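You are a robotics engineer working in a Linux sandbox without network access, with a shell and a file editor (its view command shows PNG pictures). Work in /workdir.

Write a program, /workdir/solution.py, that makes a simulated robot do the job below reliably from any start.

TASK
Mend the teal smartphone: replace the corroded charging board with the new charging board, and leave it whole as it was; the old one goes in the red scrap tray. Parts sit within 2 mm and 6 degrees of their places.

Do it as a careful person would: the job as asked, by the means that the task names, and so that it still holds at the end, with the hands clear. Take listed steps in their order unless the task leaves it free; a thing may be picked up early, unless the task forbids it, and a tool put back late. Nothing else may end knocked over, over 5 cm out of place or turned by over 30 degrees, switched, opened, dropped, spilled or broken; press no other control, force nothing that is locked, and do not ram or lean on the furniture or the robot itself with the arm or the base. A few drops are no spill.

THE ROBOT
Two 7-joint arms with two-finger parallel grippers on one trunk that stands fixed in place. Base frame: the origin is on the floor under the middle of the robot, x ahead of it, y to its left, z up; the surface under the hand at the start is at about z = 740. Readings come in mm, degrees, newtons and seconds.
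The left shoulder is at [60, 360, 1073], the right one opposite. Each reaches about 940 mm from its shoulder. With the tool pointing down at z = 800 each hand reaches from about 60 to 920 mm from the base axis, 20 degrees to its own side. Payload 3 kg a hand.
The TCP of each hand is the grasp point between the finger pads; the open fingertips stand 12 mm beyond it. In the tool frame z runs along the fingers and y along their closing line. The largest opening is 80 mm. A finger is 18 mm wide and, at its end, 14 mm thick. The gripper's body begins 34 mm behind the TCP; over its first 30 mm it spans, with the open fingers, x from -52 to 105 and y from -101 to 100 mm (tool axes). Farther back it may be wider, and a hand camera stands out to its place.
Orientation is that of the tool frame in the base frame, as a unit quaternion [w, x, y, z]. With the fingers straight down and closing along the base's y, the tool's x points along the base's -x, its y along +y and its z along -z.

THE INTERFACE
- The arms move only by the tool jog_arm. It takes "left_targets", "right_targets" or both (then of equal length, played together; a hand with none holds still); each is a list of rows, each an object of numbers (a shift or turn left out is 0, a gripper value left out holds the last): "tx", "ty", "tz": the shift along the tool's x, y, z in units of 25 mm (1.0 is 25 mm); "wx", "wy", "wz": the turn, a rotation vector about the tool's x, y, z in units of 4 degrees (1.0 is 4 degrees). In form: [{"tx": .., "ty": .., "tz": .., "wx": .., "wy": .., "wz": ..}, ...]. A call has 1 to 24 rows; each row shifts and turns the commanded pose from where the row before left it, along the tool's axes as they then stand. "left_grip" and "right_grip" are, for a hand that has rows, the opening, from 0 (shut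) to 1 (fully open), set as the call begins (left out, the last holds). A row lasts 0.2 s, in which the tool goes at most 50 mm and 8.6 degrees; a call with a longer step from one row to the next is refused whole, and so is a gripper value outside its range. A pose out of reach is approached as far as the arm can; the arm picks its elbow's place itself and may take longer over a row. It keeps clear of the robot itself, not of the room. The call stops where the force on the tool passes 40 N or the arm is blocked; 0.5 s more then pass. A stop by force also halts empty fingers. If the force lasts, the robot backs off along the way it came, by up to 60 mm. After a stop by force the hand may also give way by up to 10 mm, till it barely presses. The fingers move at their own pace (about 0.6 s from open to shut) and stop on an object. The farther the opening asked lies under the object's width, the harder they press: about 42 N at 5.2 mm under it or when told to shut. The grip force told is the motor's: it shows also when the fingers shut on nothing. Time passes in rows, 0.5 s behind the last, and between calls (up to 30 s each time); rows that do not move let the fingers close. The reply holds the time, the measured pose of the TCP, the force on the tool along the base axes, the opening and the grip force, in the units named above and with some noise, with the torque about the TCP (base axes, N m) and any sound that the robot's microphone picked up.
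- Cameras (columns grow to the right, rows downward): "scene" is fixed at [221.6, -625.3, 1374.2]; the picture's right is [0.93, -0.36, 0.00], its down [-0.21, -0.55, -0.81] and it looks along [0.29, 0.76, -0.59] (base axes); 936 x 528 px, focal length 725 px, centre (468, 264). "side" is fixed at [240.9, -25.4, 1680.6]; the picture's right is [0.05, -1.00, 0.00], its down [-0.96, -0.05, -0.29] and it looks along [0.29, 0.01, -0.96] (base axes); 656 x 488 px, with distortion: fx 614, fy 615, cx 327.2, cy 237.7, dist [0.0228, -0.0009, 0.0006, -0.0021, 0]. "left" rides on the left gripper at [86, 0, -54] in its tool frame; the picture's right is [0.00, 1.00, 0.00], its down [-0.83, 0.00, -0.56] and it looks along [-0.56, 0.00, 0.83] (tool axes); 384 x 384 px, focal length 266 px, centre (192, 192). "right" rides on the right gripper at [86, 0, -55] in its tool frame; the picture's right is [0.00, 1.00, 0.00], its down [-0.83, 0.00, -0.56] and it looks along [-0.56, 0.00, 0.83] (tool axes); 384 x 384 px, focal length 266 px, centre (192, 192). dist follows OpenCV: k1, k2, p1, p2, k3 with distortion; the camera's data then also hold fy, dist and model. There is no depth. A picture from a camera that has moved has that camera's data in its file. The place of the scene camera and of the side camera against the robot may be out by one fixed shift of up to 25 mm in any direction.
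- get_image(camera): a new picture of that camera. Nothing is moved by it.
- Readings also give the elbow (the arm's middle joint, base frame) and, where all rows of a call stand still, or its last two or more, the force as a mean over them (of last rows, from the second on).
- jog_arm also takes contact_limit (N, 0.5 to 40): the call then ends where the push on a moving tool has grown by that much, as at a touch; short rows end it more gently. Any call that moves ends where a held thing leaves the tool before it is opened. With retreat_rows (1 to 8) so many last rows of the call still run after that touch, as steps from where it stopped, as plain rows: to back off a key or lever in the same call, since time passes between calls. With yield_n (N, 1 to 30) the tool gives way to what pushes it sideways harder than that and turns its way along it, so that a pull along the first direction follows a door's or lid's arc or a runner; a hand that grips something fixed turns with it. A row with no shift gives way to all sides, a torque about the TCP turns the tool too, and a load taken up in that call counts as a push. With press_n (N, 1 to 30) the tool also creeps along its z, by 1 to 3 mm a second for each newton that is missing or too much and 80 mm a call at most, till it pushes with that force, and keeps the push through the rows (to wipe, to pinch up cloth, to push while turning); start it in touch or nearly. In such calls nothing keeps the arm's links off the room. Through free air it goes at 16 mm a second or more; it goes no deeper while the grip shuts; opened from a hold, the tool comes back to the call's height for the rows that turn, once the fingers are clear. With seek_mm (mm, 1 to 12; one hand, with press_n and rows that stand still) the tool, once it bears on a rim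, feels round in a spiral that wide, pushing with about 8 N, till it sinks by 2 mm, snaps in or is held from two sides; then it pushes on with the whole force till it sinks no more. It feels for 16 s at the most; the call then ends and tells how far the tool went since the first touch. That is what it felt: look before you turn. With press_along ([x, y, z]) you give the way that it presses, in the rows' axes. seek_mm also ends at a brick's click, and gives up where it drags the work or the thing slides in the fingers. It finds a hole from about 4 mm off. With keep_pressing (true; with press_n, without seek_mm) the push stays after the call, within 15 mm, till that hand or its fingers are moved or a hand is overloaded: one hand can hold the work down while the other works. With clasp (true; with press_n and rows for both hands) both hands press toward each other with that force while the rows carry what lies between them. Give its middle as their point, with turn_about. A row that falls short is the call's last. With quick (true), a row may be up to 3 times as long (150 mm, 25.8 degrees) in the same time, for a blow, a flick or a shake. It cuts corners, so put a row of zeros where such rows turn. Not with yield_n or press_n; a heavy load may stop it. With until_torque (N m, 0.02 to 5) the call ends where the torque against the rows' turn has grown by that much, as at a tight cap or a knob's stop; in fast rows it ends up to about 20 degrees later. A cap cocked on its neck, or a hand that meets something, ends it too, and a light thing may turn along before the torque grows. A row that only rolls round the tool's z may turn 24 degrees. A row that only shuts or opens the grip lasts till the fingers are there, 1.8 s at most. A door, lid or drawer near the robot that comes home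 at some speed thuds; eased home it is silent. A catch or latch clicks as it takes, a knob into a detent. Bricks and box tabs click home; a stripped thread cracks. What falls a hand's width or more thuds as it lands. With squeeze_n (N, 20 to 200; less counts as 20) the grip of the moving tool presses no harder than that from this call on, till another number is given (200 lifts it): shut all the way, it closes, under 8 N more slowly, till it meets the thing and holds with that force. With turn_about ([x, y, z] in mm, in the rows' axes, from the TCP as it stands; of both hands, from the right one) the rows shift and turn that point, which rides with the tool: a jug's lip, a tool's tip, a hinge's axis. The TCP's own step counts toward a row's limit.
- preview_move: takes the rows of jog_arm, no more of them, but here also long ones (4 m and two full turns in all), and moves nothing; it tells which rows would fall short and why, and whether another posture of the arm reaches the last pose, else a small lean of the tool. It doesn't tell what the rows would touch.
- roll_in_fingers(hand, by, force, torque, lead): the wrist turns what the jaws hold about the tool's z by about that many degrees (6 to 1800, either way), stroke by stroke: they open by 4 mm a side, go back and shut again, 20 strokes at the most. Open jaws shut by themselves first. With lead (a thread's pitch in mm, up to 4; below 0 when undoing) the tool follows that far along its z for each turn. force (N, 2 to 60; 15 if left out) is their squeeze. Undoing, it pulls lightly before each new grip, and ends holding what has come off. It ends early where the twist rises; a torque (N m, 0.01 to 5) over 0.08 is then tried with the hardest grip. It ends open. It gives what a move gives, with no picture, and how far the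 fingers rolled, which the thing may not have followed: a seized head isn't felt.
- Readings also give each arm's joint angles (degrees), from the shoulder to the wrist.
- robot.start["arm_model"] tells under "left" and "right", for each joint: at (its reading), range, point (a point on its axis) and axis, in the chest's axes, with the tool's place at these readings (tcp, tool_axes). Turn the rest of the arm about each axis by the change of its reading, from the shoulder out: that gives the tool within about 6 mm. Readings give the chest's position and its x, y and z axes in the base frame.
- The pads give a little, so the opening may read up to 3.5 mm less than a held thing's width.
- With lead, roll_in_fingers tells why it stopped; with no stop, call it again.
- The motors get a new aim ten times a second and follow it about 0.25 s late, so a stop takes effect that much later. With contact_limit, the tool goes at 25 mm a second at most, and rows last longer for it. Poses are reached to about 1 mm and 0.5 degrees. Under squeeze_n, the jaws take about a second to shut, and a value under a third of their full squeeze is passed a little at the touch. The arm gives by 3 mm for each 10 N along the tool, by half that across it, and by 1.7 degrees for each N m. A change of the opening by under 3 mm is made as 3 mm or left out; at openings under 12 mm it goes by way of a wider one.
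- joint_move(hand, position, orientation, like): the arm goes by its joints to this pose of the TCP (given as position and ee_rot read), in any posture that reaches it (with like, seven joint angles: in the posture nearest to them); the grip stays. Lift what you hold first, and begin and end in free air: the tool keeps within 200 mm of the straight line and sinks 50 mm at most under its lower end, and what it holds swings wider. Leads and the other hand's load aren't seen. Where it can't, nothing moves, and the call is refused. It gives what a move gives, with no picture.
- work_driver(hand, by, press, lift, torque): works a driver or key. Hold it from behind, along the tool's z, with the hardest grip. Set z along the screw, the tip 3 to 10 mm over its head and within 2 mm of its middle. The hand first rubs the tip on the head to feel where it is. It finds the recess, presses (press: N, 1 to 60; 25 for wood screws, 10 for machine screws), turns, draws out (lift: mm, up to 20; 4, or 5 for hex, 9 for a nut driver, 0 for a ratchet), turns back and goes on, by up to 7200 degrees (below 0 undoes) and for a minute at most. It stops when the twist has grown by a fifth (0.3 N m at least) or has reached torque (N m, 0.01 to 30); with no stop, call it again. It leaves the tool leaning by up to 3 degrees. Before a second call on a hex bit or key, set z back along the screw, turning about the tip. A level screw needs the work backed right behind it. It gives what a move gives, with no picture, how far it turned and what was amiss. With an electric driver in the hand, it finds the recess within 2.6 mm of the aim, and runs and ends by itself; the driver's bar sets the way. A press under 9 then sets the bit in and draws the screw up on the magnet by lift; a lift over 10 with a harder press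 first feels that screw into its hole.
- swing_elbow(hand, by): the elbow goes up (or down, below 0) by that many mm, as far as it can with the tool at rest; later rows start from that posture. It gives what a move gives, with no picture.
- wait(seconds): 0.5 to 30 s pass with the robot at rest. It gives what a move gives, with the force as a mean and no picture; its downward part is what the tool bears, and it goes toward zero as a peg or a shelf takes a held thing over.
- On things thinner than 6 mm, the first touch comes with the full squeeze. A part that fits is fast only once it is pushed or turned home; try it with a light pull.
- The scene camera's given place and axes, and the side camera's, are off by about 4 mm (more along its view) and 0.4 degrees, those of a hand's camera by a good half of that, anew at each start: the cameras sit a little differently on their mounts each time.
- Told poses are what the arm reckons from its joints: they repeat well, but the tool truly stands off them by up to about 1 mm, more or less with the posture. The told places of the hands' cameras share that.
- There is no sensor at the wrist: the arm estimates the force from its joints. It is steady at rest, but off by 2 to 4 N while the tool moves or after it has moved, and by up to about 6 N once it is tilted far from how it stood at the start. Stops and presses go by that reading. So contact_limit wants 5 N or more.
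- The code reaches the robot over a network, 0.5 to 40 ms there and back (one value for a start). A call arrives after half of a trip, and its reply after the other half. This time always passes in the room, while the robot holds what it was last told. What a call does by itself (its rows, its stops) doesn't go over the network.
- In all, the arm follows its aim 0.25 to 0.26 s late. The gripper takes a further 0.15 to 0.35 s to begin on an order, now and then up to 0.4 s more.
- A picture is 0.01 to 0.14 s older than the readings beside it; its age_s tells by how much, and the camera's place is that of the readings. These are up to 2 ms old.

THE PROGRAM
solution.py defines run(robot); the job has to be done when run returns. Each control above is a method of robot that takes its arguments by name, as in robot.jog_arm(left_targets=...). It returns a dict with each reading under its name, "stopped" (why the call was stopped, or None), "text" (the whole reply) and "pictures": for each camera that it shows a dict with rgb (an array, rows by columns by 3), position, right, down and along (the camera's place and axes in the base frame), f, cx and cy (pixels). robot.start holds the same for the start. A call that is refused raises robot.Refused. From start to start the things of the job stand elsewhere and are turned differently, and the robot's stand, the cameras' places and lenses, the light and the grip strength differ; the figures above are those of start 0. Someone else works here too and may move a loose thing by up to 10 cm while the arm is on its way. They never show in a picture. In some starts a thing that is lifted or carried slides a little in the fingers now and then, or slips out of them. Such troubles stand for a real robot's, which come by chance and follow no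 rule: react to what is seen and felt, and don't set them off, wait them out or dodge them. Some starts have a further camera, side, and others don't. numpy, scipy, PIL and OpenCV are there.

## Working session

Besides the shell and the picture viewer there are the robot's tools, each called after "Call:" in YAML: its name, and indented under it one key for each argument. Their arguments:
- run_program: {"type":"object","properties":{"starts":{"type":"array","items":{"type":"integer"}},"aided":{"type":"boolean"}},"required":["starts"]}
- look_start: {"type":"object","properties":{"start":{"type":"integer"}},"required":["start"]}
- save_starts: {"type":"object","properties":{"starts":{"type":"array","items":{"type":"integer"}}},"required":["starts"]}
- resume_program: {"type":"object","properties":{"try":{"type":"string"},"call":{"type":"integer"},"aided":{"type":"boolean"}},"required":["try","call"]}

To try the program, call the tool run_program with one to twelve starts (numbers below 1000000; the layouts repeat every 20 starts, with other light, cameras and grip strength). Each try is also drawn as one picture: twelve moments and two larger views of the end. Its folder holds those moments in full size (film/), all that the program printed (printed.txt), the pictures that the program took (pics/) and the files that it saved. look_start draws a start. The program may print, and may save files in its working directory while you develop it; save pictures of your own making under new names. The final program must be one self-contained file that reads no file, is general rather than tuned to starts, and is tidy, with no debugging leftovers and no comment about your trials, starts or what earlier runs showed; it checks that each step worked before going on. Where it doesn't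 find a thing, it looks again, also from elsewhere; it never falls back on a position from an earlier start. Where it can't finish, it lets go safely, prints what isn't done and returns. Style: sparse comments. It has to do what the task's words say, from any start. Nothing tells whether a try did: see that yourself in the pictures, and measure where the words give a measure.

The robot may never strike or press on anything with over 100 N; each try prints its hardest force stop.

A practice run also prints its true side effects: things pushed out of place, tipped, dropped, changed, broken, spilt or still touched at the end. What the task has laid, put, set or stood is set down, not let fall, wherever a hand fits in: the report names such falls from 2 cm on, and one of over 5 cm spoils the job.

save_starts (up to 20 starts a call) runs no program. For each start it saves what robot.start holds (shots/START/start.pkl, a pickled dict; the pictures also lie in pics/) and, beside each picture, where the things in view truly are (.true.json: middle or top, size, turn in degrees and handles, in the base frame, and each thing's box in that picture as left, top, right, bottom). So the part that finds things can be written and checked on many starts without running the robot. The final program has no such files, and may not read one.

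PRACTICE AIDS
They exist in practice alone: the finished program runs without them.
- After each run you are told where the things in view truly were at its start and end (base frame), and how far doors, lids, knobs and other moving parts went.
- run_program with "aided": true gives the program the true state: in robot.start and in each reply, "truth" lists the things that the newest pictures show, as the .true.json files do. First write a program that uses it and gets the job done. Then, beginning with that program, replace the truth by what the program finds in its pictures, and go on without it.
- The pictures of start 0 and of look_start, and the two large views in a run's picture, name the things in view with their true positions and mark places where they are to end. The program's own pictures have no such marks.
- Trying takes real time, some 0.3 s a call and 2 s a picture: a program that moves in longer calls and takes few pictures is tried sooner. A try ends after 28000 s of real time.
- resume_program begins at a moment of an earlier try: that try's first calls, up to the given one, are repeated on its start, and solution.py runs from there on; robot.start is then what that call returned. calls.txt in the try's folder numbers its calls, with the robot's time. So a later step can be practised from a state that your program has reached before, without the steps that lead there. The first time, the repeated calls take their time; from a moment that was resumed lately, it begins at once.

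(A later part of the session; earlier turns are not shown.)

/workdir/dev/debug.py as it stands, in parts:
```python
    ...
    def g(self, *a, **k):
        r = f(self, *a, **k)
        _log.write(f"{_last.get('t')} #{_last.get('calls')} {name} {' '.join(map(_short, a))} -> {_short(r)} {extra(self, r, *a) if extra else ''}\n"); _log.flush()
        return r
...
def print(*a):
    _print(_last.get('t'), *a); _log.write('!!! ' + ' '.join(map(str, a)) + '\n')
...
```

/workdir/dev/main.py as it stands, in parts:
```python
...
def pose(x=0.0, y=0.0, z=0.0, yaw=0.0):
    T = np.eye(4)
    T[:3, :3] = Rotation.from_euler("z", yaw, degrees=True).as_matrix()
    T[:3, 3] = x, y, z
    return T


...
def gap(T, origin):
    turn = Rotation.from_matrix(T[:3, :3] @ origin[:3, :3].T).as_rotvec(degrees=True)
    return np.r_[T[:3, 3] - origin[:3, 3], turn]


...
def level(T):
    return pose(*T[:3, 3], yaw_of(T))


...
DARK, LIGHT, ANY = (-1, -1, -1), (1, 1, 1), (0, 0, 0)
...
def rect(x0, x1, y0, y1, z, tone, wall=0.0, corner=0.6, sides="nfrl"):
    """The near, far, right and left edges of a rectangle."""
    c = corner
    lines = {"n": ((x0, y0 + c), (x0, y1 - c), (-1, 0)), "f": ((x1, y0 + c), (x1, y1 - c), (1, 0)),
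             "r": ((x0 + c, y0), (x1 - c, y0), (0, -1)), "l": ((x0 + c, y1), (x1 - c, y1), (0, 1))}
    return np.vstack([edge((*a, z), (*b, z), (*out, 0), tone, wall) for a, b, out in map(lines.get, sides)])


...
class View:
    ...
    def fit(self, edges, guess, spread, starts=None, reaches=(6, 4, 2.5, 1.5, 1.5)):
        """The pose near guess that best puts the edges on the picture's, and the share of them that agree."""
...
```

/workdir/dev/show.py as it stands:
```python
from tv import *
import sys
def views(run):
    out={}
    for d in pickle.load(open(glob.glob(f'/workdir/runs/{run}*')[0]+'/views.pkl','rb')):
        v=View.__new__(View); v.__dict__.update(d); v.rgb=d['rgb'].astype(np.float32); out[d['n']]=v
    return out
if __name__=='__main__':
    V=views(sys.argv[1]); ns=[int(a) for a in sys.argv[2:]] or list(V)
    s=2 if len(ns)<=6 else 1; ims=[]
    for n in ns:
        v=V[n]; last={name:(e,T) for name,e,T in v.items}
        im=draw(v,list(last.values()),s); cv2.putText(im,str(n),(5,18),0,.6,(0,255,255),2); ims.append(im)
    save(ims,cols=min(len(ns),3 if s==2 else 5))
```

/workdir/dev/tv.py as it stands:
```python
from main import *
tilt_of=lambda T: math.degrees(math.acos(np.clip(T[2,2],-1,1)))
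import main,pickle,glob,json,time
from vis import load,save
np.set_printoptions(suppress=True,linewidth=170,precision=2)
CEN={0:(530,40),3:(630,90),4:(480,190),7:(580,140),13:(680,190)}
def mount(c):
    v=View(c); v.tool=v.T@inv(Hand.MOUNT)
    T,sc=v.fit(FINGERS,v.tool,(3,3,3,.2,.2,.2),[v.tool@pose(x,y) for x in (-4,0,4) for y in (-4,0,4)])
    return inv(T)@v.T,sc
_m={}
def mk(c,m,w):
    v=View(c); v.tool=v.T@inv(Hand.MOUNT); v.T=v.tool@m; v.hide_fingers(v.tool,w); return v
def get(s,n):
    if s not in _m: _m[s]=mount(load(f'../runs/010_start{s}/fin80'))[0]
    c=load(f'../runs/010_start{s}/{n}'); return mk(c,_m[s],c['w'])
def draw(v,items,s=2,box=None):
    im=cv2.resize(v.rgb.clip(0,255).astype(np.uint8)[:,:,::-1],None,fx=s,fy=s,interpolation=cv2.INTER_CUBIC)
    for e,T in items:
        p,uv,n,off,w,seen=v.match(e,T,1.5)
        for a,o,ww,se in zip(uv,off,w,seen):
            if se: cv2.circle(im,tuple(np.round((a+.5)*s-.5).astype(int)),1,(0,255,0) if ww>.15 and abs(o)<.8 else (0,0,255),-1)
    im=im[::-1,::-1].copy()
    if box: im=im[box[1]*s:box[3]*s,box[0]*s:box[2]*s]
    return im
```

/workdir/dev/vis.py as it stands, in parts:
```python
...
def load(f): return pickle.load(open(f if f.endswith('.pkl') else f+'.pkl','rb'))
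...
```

```bash
cd /workdir/dev; python3 show.py 034_start54 62 76 106 107; grep -n "fingers" ../runs/034_start54/log.txt | cut -c1-170; grep "fit phone" ../runs/034_start54/log.txt | head -14 | cut -c1-130
```

```text
2:      pic1 fit fingers [(470.3,101.8,1056.3 y0.0 t0.0) 0.99] d=[ 0.14  1.52 -4.81 -0.02  0.02  0.04]
6:      pic4 fit fingers [(637.7,39.5,956.8 y0.1 t0.0) 1.00] d=[ 0.15  1.51 -4.81  0.    0.02  0.03]
17:      pic9 fit fingers [(671.0,-121.7,960.4 y0.0 t0.0) 0.99] d=[-0.44 -1.33 -0.93  0.03  0.02 -0.02]
349:!!! the fingers missed the battery; trying again
      pic3 fit phone [(679.9,38.1,746.2 y-0.1 t0.3) 0.91] d=[-0.41 -0.15 -0.09 -0.01  0.29 -0.08]
      pic12 fit phone [(679.4,39.7,744.7 y0.3 t0.2) 0.81] d=[ 0.09 -0.   -1.58  0.04 -0.16  0.32]
      pic15 fit phone [(679.6,39.4,744.7 y0.3 t0.2) 0.79] d=[ 0.27 -0.3   0.01  0.01 -0.15  0.02]
      pic18 fit phone [(679.3,39.7,744.6 y0.3 t0.0) 0.87] d=[-0.29  0.28 -0.13  0.02  0.02 -0.03]
      pic23 fit phone [(679.6,39.8,744.2 y0.2 t0.0) 0.96] d=[ 0.3   0.14 -0.32 -0.03  0.03 -0.07]
      pic48 fit phone [(679.6,39.9,744.5 y0.3 t0.0) 0.95] d=[-0.05  0.37 -0.59 -0.03  0.03 -0.03]
      pic49 fit phone [(679.4,39.7,744.1 y0.2 t0.0) 0.93] d=[-0.22 -0.22 -0.43 -0.03  0.03 -0.06]
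      pic50 fit phone [(679.5,39.7,744.3 y0.2 t0.0) 0.96] d=[ 0.08 -0.02  0.17 -0.02  0.04  0.01]
      pic51 fit phone [(679.7,39.7,744.6 y0.2 t0.0) 0.93] d=[ 0.24  0.03  0.33  0.01  0.01 -0.07]
      pic52 fit phone [(679.6,39.7,744.5 y0.2 t0.0) 0.94] d=[-0.12  0.02 -0.11 -0.01  0.03  0.03]
      pic56 fit phone [(679.7,39.7,744.9 y0.3 t0.1) 0.90] d=[ 0.12 -0.03  0.4   0.01 -0.14  0.15]
      pic57 fit phone [(679.5,39.8,744.8 y0.3 t0.1) 0.84] d=[-0.24  0.1  -0.14  0.03 -0.12 -0.01]
      pic68 fit phone [(681.0,39.4,744.4 y0.3 t0.1) 0.66] d=[ 0.68 -0.03 -0.81 -0.01  0.08  0.02]
      pic69 fit phone [(680.7,39.1,744.5 y0.2 t0.1) 0.67] d=[-0.25 -0.31  0.07  0.    0.06 -0.07]
```

View /workdir/pics/z.png

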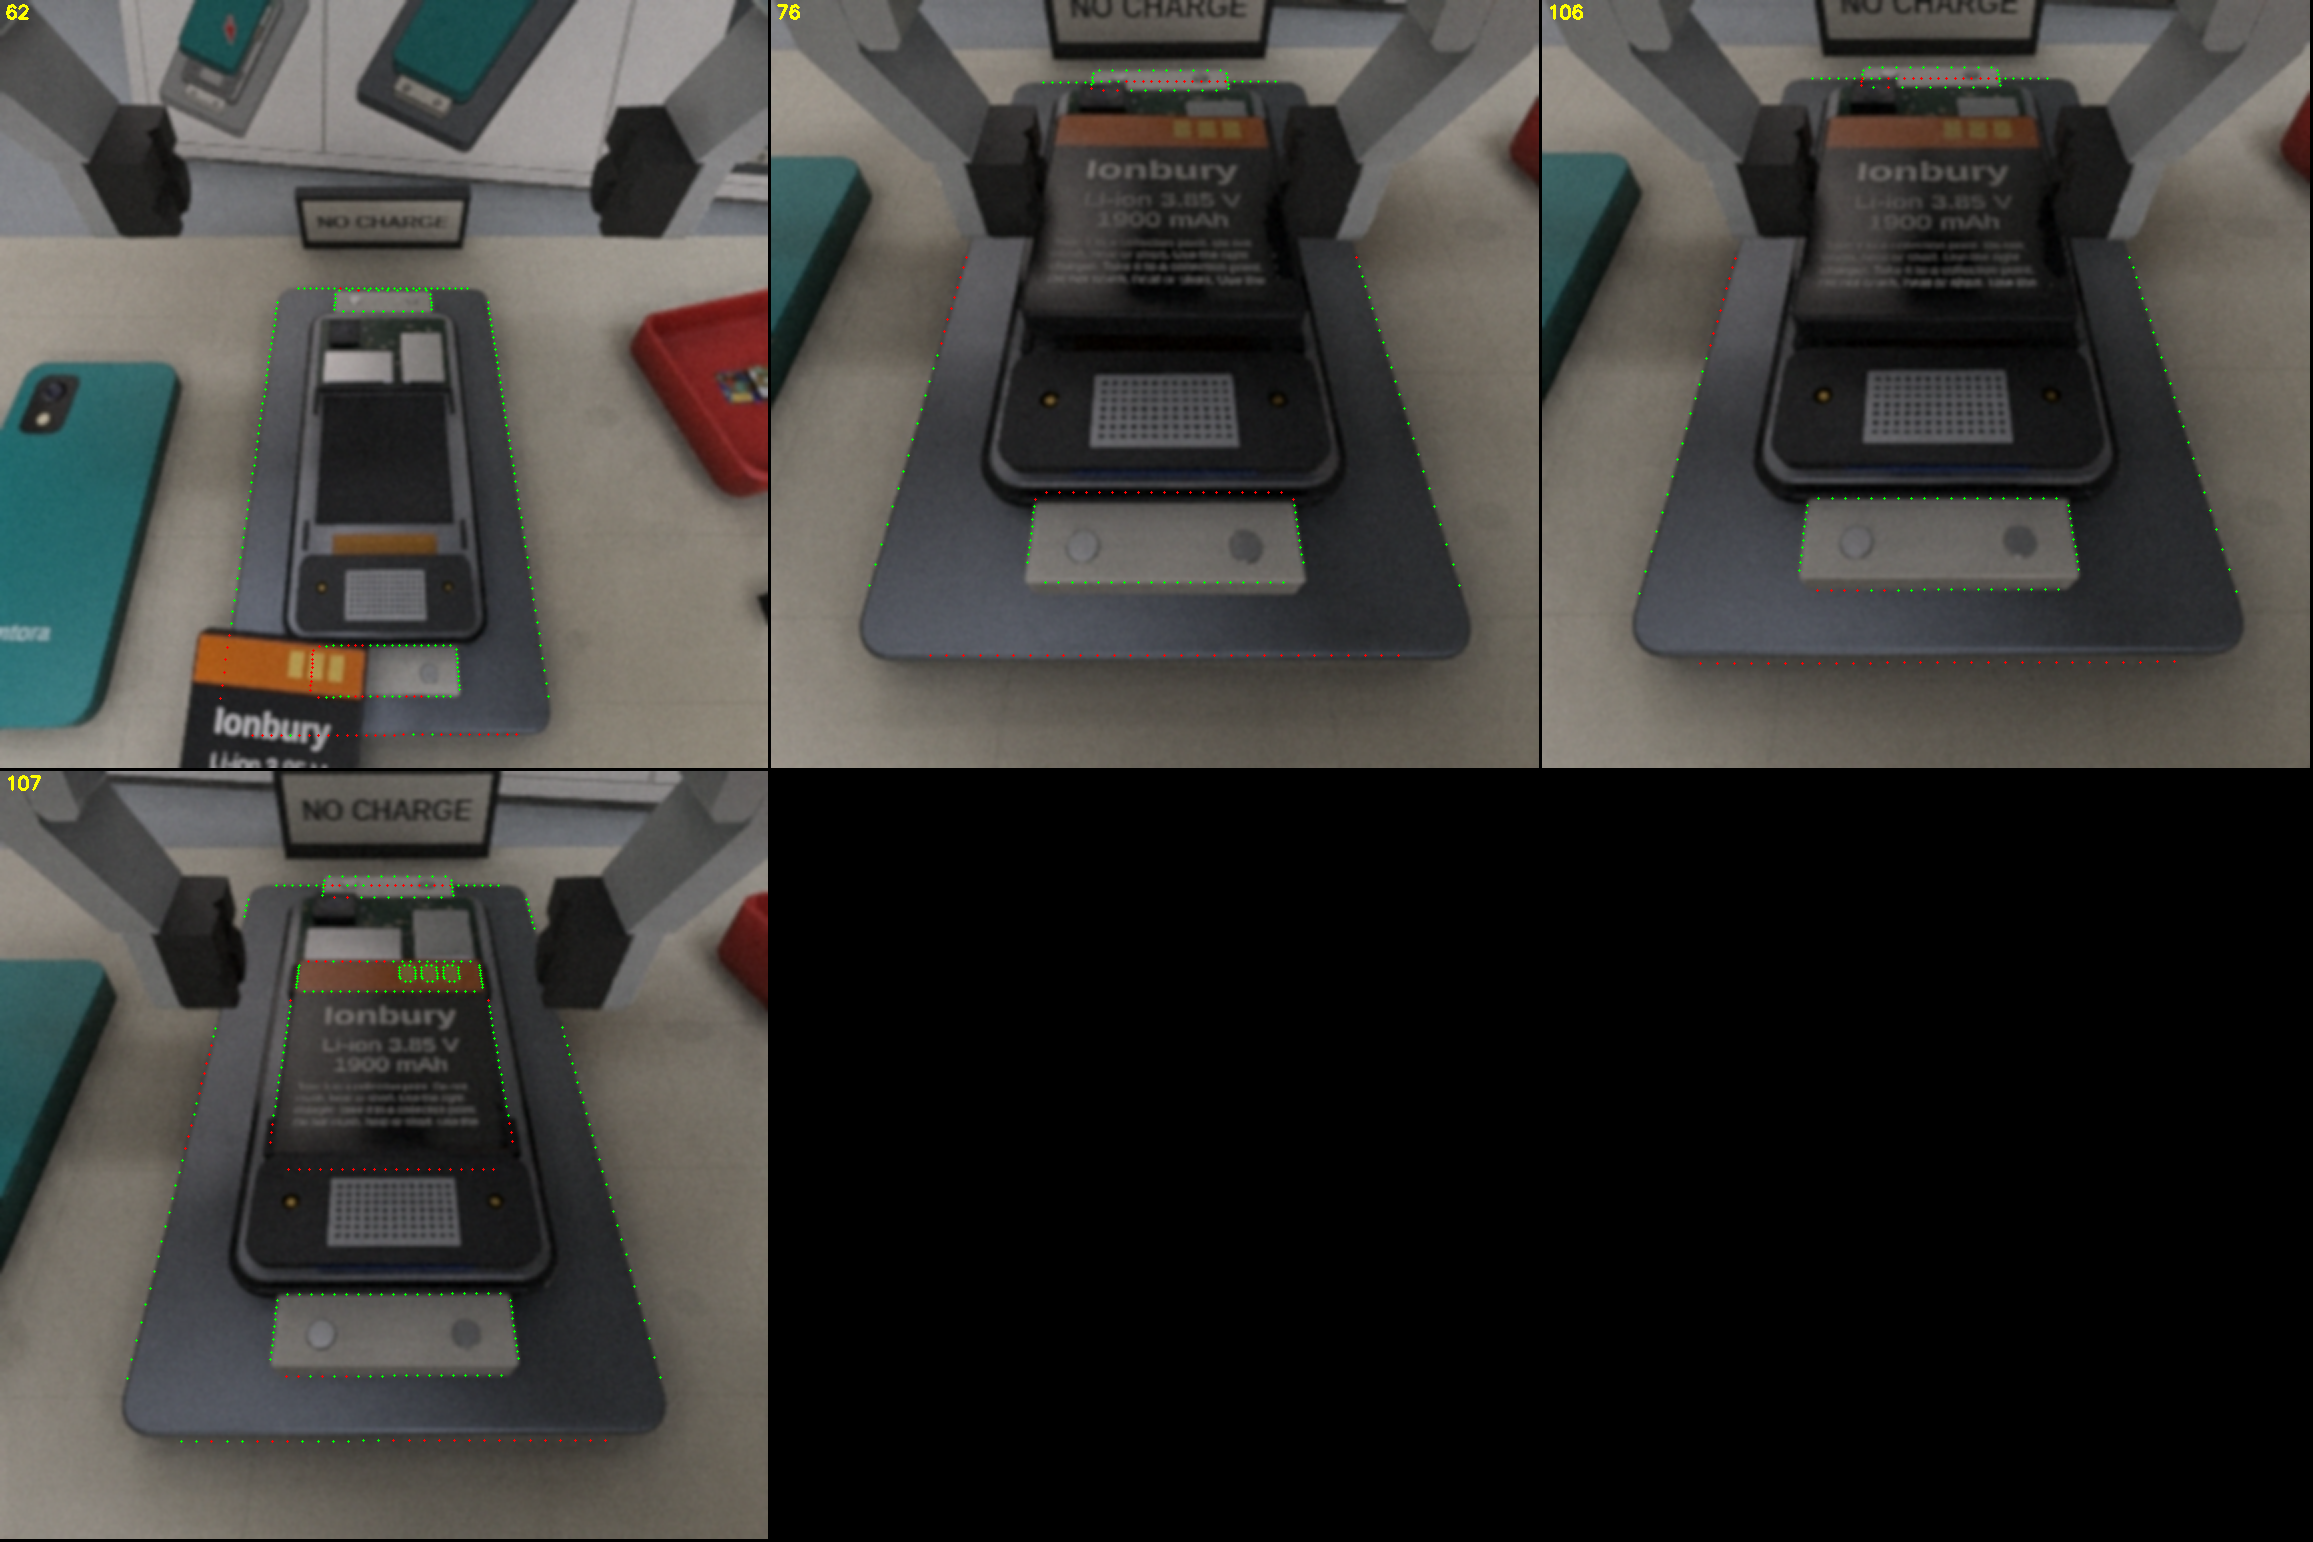

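```bash
cd /workdir/dev; cat > t9.py <<'E'
import sys,glob,pickle,numpy as np
from multiprocessing import Pool
from main import *
def mk(d):
    v=View.__new__(View); v.rgb=d['rgb'].astype(np.float32); v.T=d['T']; v.tool=d['tool']; v.f=d['f']; v.centre=d['centre']; v.hidden=d['hidden']; return v
def one(f):
    out=[];prev=None
    for d in pickle.load(open(f,'rb')):
        for name,edges,T in d['items']:
            if name!='phone': continue
            if d['tool'][2,3]<830 and prev is not None:
                v=mk(d); g=level(T); g[2,3]=prev[2,3]
                sp=(3,3,0.8,0.15,0.15,2)
                a,sa=v.fit(edges,g,sp)
                b,sb=v.fit(edges,g,sp,[g@pose(x,y) for x in (0,-2,2) for y in (0,-1,1)])
                c,sc=v.fit(edges,g,sp,[g@pose(x) for x in (0,-2,2)],reaches=(4,2.5,1.5,1.5))
                out.append((f[8:19],d['n'],sa,sb,sc,gap(b,a),gap(c,a),a[:3,3],len(edges)))
            prev=T
    return out
with Pool(8) as p: R=sum(p.map(one,sorted(glob.glob('../runs/03[34]_start*/views.pkl'))),[])
np.set_printoptions(precision=2,suppress=True)
print(len(R))
for r in R:
    if np.abs(r[5][:2]).max()>0.35 or np.abs(r[6][:2]).max()>0.35: print(r[0],r[1],'%.2f %.2f %.2f'%r[2:5],r[5][:3],r[6][:3],r[7],r[8])
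E
time python3 t9.py | head -90
```

```text
453
033_start60 50 0.72 0.74 0.74 [ 1.36 -0.06 -0.21] [ 1.36 -0.06 -0.21] [529.44  40.09 745.7 ] 239
033_start62 53 0.97 0.98 0.98 [ 1.05  0.19 -0.11] [ 1.05  0.19 -0.11] [480.04 139.73 746.49] 239
033_start64 42 0.77 0.77 0.77 [0. 0. 0.] [ 1.55 -0.02 -0.24] [479.96 188.75 746.61] 239
033_start64 46 0.77 0.77 0.77 [ 1.61 -0.06 -0.25] [ 1.61 -0.06 -0.25] [479.96 188.54 746.62] 239
033_start64 47 0.77 0.77 0.77 [ 1.63 -0.05 -0.23] [ 1.63 -0.05 -0.24] [480.16 188.63 746.68] 239
033_start65 14 0.74 0.91 0.91 [-1.41  0.05  0.23] [-1.42  0.05  0.24] [631.74 141.12 745.14] 239
033_start65 55 0.92 0.92 0.94 [ 0. -0. -0.] [0.84 0.12 0.  ] [630.79 140.45 746.13] 239
033_start65 57 0.85 0.93 0.93 [ 0.8   0.03 -0.01] [ 0.8   0.03 -0.01] [630.9  140.36 746.23] 239
033_start67 63 0.91 0.91 0.96 [-0.  0.  0.] [0.82 0.03 0.01] [579.99 139.44 745.8 ] 239
033_start68 58 0.70 0.70 0.73 [ 0. -0. -0.] [ 0.96 -0.02  0.04] [480.2  190.86 745.86] 239
033_start68 59 0.91 0.93 0.92 [-0.74 -0.01 -0.04] [0. 0. 0.] [480.95 191.42 746.07] 239
033_start68 61 0.86 0.93 0.86 [-0.72 -0.14  0.03] [ 0.    0.01 -0.  ] [480.89 191.59 746.03] 239
033_start68 64 0.67 0.70 0.67 [ 0.83 -0.2   0.01] [-0.  0.  0.] [480.29 191.32 745.87] 239
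033_start68 65 0.65 0.65 0.65 [-0.  0.  0.] [0.8  0.28 0.06] [480.34 191.13 745.71] 239
033_start69 58 0.75 0.77 0.77 [ 1.58 -0.07 -0.23] [ 1.58 -0.07 -0.23] [581.51  89.73 746.24] 239
033_start69 59 0.71 0.74 0.74 [ 1.66 -0.03 -0.21] [ 1.66 -0.03 -0.2 ] [581.13  89.68 746.31] 239
033_start69 64 0.66 0.94 0.65 [0.51 0.84 0.12] [ 0.01 -0.01 -0.  ] [581.28  88.95 745.87] 239
033_start69 65 0.82 0.82 0.93 [0. 0. 0.] [ 0.81  0.09 -0.01] [581.09  89.79 745.94] 239
033_start69 66 0.79 0.96 0.96 [ 0.85  0.05 -0.01] [ 0.85  0.05 -0.01] [581.24  89.86 745.94] 239
033_start71 52 0.74 0.76 0.83 [-0.    0.    0.01] [ 0.83 -0.29  0.12] [580.39 189.24 746.06] 239
034_start42 57 0.75 0.76 0.76 [ 1.38 -0.05 -0.28] [ 1.38 -0.06 -0.28] [479.45 140.24 746.52] 239
034_start42 76 0.75 0.75 0.85 [0. 0. 0.] [0.67 0.61 0.09] [479.55 140.02 746.49] 239
034_start45 63 0.77 0.79 0.79 [ 1.73 -0.07 -0.27] [ 1.73 -0.07 -0.27] [630.37 139.9  746.11] 239
034_start45 64 0.73 0.74 0.74 [ 1.67 -0.03 -0.22] [ 1.67 -0.03 -0.22] [630.48 139.84 746.2 ] 239
034_start54 68 0.67 0.74 0.74 [-1.3   0.03  0.28] [-1.3   0.03  0.28] [680.98  39.41 744.41] 239
034_start54 70 0.63 0.75 0.75 [-1.76  0.08  0.36] [-1.76  0.08  0.36] [681.52  39.18 744.43] 239
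034_start54 71 0.64 0.75 0.75 [-1.46  0.03  0.27] [-1.46  0.03  0.27] [681.29  39.65 744.21] 239
034_start54 73 0.64 0.71 0.71 [-1.54  0.02  0.31] [-1.54  0.02  0.31] [681.11  39.35 744.31] 239
034_start54 74 0.62 0.73 0.73 [-1.6   0.1   0.32] [-1.6   0.1   0.32] [681.47  39.47 744.43] 239
034_start54 75 0.61 0.73 0.73 [-1.62  0.04  0.27] [-1.62  0.04  0.27] [681.5   39.54 744.21] 239
034_start54 76 0.60 0.74 0.74 [-1.62  0.07  0.29] [-1.62  0.07  0.29] [681.54  39.52 744.24] 239
034_start54 78 0.64 0.74 0.74 [-1.5   0.04  0.3 ] [-1.5   0.04  0.3 ] [681.29  39.49 744.42] 239
034_start54 79 0.64 0.78 0.78 [-1.52  0.04  0.28] [-1.52  0.04  0.28] [681.2   39.63 744.48] 239
034_start54 81 0.63 0.72 0.72 [-1.43  0.08  0.32] [-1.43  0.07  0.31] [681.05  39.47 744.42] 239
034_start54 82 0.62 0.73 0.73 [-1.78  0.01  0.31] [-1.78  0.01  0.31] [681.51  39.54 744.25] 239
034_start54 84 0.65 0.71 0.71 [-1.46  0.06  0.29] [-1.46  0.06  0.29] [681.21  39.21 744.3 ] 239
034_start54 85 0.62 0.74 0.74 [-1.59  0.07  0.3 ] [-1.59  0.07  0.29] [681.38  39.34 744.23] 239
034_start54 87 0.63 0.70 0.70 [-1.55  0.05  0.26] [-1.55  0.05  0.26] [681.22  39.55 744.26] 239
034_start54 89 0.63 0.78 0.78 [-1.5   0.08  0.29] [-1.5   0.08  0.29] [681.22  39.45 744.25] 239
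034_start54 90 0.63 0.75 0.75 [-1.53  0.08  0.28] [-1.53  0.08  0.28] [681.57  39.44 744.14] 239
034_start55 24 0.79 0.79 0.79 [ 1.37 -0.05 -0.3 ] [ 0.  0. -0.] [630.49 189.11 746.21] 239
034_start55 69 0.75 0.76 0.76 [ 1.6  -0.06 -0.29] [ 1.6  -0.06 -0.29] [630.61 189.   746.52] 239
034_start57 24 0.83 0.83 0.83 [ 1.69 -0.03 -0.36] [ 1.69 -0.03 -0.36] [579.34 190.6  745.89] 239
034_start59 84 0.89 0.89 0.89 [ 0. -0. -0.] [0.97 0.02 0.  ] [530.89  90.76 746.3 ] 239
real	0m16.733s
user	0m31.381s
sys	0m1.074s
```

```bash
cd /workdir/dev; cat > t9.py <<'E'
import sys,glob,pickle,numpy as np
from multiprocessing import Pool
from main import *
def mk(d):
    v=View.__new__(View); v.rgb=d['rgb'].astype(np.float32); v.T=d['T']; v.tool=d['tool']; v.f=d['f']; v.centre=d['centre']; v.hidden=d['hidden']; return v
jt=rect(-74,-62.1,-20,20,17.05,LIGHT,sides="n"); jf=rect(-74,-62.1,-20,20,17.05,LIGHT,sides="f")
bt=rect(-82.8,82.8,-45.85,45.85,9.4,ANY,0,7,"n")
V={'base':[], 'jt':[jt], 'jt+bt':[jt,bt], 'jt+jf':[jt,jf], 'all':[jt,bt,jf]}
def one(f):
    out=[];prev=None
    for d in pickle.load(open(f,'rb')):
        for name,edges,T in d['items']:
            if name!='phone': continue
            if d['tool'][2,3]<830 and prev is not None and len(edges)==239:
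                v=mk(d); g=prev
                sp=(3,3,0.8,0.15,0.15,2); r={}
                for k,x in V.items():
                    e=np.vstack([edges,*x])
                    r[k,1]=v.fit(e,g,sp)
                    r[k,3]=v.fit(e,g,sp,[g@pose(x) for x in (0,-2,2)])
                    r[k,5]=v.fit(e,g,sp,[g@pose(x,y) for x,y in ((0,0),(-2,0),(2,0),(0,1),(0,-1))],reaches=(4,2.5,1.5,1.5))
                out.append((f[8:19],d['n'],r))
            prev=level(T)
    return out
with Pool(8) as p: R=p.map(one,sorted(glob.glob('../runs/03[1-4]_start*/views.pkl')))
pickle.dump(R,open('t9.pkl','wb'))
np.set_printoptions(precision=2,suppress=True)
for key in R[0][0][2]:
    E=[];S=[]
    for run in R:
        P=np.array([np.median([x[0][:2,3] for x in r[2].values()],0) for r in run])
        for i,r in enumerate(run):
            ref=np.median(P[max(0,i-4):i+5],0); E.append(r[2][key][0][:2,3]-ref); S.append(r[2][key][1])
    E=np.abs(E); print(key,len(E),'rms',np.sqrt((E**2).mean(0)),'>0.7',(E>0.7).sum(0),'>1.1',(E>1.1).sum(0),'score min/med',np.round(np.percentile(S,[0,5,50]),2))
E
time python3 t9.py | head -90
```

```text
('base', 1) 567 rms [0.32 0.24] >0.7 [22 12] >1.1 [16  4] score min/med [0.61 0.71 0.9 ]
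('base', 3) 567 rms [0.27 0.24] >0.7 [16 11] >1.1 [9 5] score min/med [0.61 0.73 0.9 ]
('base', 5) 567 rms [0.32 0.27] >0.7 [28 13] >1.1 [13  7] score min/med [0.61 0.73 0.9 ]
('jt', 1) 567 rms [0.23 0.24] >0.7 [ 9 11] >1.1 [6 4] score min/med [0.56 0.74 0.89]
('jt', 3) 567 rms [0.16 0.24] >0.7 [ 1 11] >1.1 [0 5] score min/med [0.6  0.75 0.89]
('jt', 5) 567 rms [0.17 0.26] >0.7 [ 2 13] >1.1 [0 7] score min/med [0.6  0.75 0.89]
('jt+bt', 1) 567 rms [0.19 0.24] >0.7 [ 5 12] >1.1 [0 5] score min/med [0.58 0.73 0.88]
('jt+bt', 3) 567 rms [0.18 0.24] >0.7 [ 3 10] >1.1 [0 5] score min/med [0.61 0.74 0.88]
('jt+bt', 5) 567 rms [0.18 0.26] >0.7 [ 3 13] >1.1 [0 7] score min/med [0.61 0.74 0.88]
('jt+jf', 1) 567 rms [0.17 0.24] >0.7 [ 3 11] >1.1 [0 4] score min/med [0.57 0.77 0.9 ]
('jt+jf', 3) 567 rms [0.16 0.24] >0.7 [ 2 11] >1.1 [0 5] score min/med [0.62 0.77 0.9 ]
('jt+jf', 5) 567 rms [0.17 0.26] >0.7 [ 2 13] >1.1 [0 7] score min/med [0.63 0.77 0.9 ]
('all', 1) 567 rms [0.17 0.24] >0.7 [ 1 12] >1.1 [0 5] score min/med [0.63 0.76 0.89]
('all', 3) 567 rms [0.17 0.24] >0.7 [ 2 12] >1.1 [0 5] score min/med [0.64 0.76 0.89]
('all', 5) 567 rms [0.17 0.26] >0.7 [ 1 14] >1.1 [0 7] score min/med [0.63 0.76 0.89]
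real	0m57.690s
user	1m52.414s
sys	0m0.877s
```

```bash
cd /workdir/dev; python3 - <<'E'
import pickle,numpy as np
from main import *
np.set_printoptions(precision=2,suppress=True,linewidth=200)
R=pickle.load(open('t9.pkl','rb'))
key=('all',1)
for run in R:
    P=np.array([np.median([x[0][:2,3] for x in r[2].values()],0) for r in run])
    for i,r in enumerate(run):
        ref=np.median(P[max(0,i-4):i+5],0); e=r[2][key][0][:2,3]-ref
        if np.abs(e).max()>0.7: print(r[0],r[1],e,round(r[2][key][1],2),'ys',P[max(0,i-3):i+4,1])
E
sed -n 194,246p ../runs/034_start56/log.txt | grep "phone\|align\|lower" | cut -c1-140; grep "phone" ../runs/034_start56/log.txt | head -12 | cut -c1-120; python3 show.py 034_start56 52 66 70 71
```

```text
031_start46 29 [ 0.64 -0.86] 0.88 ys [140.9  140.65 141.56 141.57 141.53]
031_start51 110 [ 0.22 -0.97] 0.73 ys [189.2  189.15 189.05 188.17]
031_start54 62 [-0.06  1.67] 0.82 ys [39.52 39.96 39.9  41.56]
031_start55 73 [0.11 1.48] 0.63 ys [189.34 189.02 189.07 190.53]
031_start56 88 [ 0.33 -0.77] 0.88 ys [139.14 139.33 139.31 138.57 139.47 139.27 139.26]
033_start61 55 [0.88 0.31] 0.77 ys [90.42 90.43 90.51 90.67 89.97 90.27 90.  ]
033_start65 14 [-0.34  1.12] 0.88 ys [141.17 140.17 140.05 140.03]
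033_start66 14 [-0.11 -0.71] 0.83 ys [139.39 139.71 140.4  140.24]
034_start55 82 [ 0.11 -0.71] 0.69 ys [189.19 189.   188.92 188.68 189.06 189.07]
034_start56 22 [0.02 1.95] 0.76 ys [138.97 138.64 137.   136.81]
034_start56 32 [0.3  1.73] 0.77 ys [138.97 138.64 137.   136.81 136.79]
034_start57 24 [-0.4   0.77] 0.84 ys [190.6  190.37 189.83 189.57]
034_start58 99 [ 0.39 -0.83] 0.88 ys [40.31 40.32 40.54 39.56 40.41 40.36]
      pic54 fit phone [(579.0,136.8,744.9 y0.0 t0.1) 0.83] d=[-0.36 -2.49 -1.5   0.1   0.08  0.08]
      pic55 fit phone [(578.8,136.7,744.8 y-0.2 t0.1) 0.75] d=[-0.28 -0.06 -0.05  0.03  0.06 -0.18]
235.8 #204 align new board (0.4,-0.0,13.4 y-90.1 t0.8) [0 0] -> 777.43 
238.6 #206 lower 776.43 -> 7.57 F=1.0
      pic57 fit phone [(578.9,136.6,744.7 y-0.3 t0.0) 0.78] d=[ 0.17 -0.14 -0.2   0.03  0.03 -0.11]
      pic58 fit phone [(578.8,136.4,744.8 y-0.3 t0.0) 0.74] d=[-0.12 -0.19  0.12  0.02  0.04 -0.01]
      pic59 fit phone [(579.0,136.5,745.1 y-0.2 t0.0) 0.76] d=[0.16 0.07 0.37 0.01 0.03 0.06]
263.5 #239 align new board (0.1,-0.0,13.6 y-90.0 t0.8) [0 0] -> 777.71 
265.9 #241 lower 776.71 -> 7.29 F=1.4
      pic61 fit phone [(578.8,136.8,744.9 y-0.2 t0.1) 0.79] d=[-0.22  0.34 -0.21  0.04  0.06 -0.03]
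      pic62 fit phone [(578.9,136.3,744.8 y-0.4 t0.0) 0.78] d=[ 0.14 -0.51 -0.14  0.02  0.02 -0.12]
      pic63 fit phone [(578.9,136.4,744.8 y-0.3 t0.1) 0.76] d=[-0.01  0.08 -0.01  0.02  0.05  0.07]
287.9 #270 align new board (0.2,-0.0,13.5 y-90.0 t0.8) [0.60 0] -> 777.46 
290.1 #272 lower 776.46 -> 7.44 F=2.0
      pic65 fit phone [(578.8,136.5,744.7 y-0.3 t0.0) 0.79] d=[-0.12  0.14 -0.04  0.02  0.03 -0.01]
      pic66 fit phone [(578.6,136.1,744.5 y-0.3 t0.0) 0.74] d=[-0.16 -0.4  -0.22  0.02  0.04  0.03]
      pic67 fit phone [(578.6,136.3,744.6 y-0.3 t0.0) 0.74] d=[ 0.    0.16  0.06  0.01  0.04 -0.05]
312.1 #301 align new board (0.1,-0.0,13.6 y-90.0 t0.9) [-0.60 0] -> 777.16 
314.9 #303 lower 776.16 -> 7.54 F=1.3
      pic69 fit phone [(578.8,136.6,744.7 y-0.5 t0.0) 0.80] d=[ 0.15  0.28  0.13 -0.01  0.01 -0.21]
      pic70 fit phone [(578.7,136.3,744.5 y-0.5 t0.0) 0.76] d=[-0.05 -0.23 -0.16 -0.   -0.   -0.01]
326.0 #316 align new board (0.1,-0.0,13.6 y-90.0 t0.7) [0 0.60] -> 777.08 
327.8 #317 lower 776.08 -> 2.52 F=6.3
      pic71 fit phone [(578.9,137.1,745.0 y-0.3 t0.1) 0.86] d=[ 0.16  0.78  0.5  -0.    0.06  0.29]
      pic2 find phone [(578.8,139.0,748.2 y-0.1 t0.2) 0.92]
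      pic3 fit phone [(579.0,140.0,746.9 y-0.2 t0.4) 0.91] d=[ 0.2   0.98 -1.3   0.15  0.1  -0.06]
      pic5 find phone [(579.5,139.3,747.4 y-0.2 t0.1) 0.81]
11.2 #13 measure  phone (579.0,140.0,746.9 y-0.2 t0.0) -> [(579.5,139.3,747.4 y-0.2 t0.0) True] 
11.2 #13 locate phone -> (579.5,139.3,747.4 y-0.2 t0.0) 
      pic15 fit phone [(578.9,140.0,746.2 y-0.2 t0.1) 0.85] d=[-0.53  0.7  -1.18  0.06 -0.08  0.  ]
      pic17 find phone [(578.9,139.5,746.8 y-0.2 t0.1) 0.73]
49.2 #48 measure  phone (578.9,140.0,746.2 y-0.2 t0.0) -> [(578.9,139.5,746.8 y-0.2 t0.0) True] 
49.2 #48 locate phone -> (578.9,139.5,746.8 y-0.2 t0.0) 
      pic22 fit phone [(579.1,139.0,746.7 y-0.2 t0.2) 0.73] d=[ 0.18 -0.54 -0.12  0.01 -0.2  -0.01]
      pic24 find phone [(579.4,139.3,747.2 y179.8 t0.0) 0.76]
76.0 #72 measure  phone (579.1,139.0,746.7 y-0.2 t0.0) -> [(579.4,139.3,747.2 y-0.2 t0.0) True] 
```

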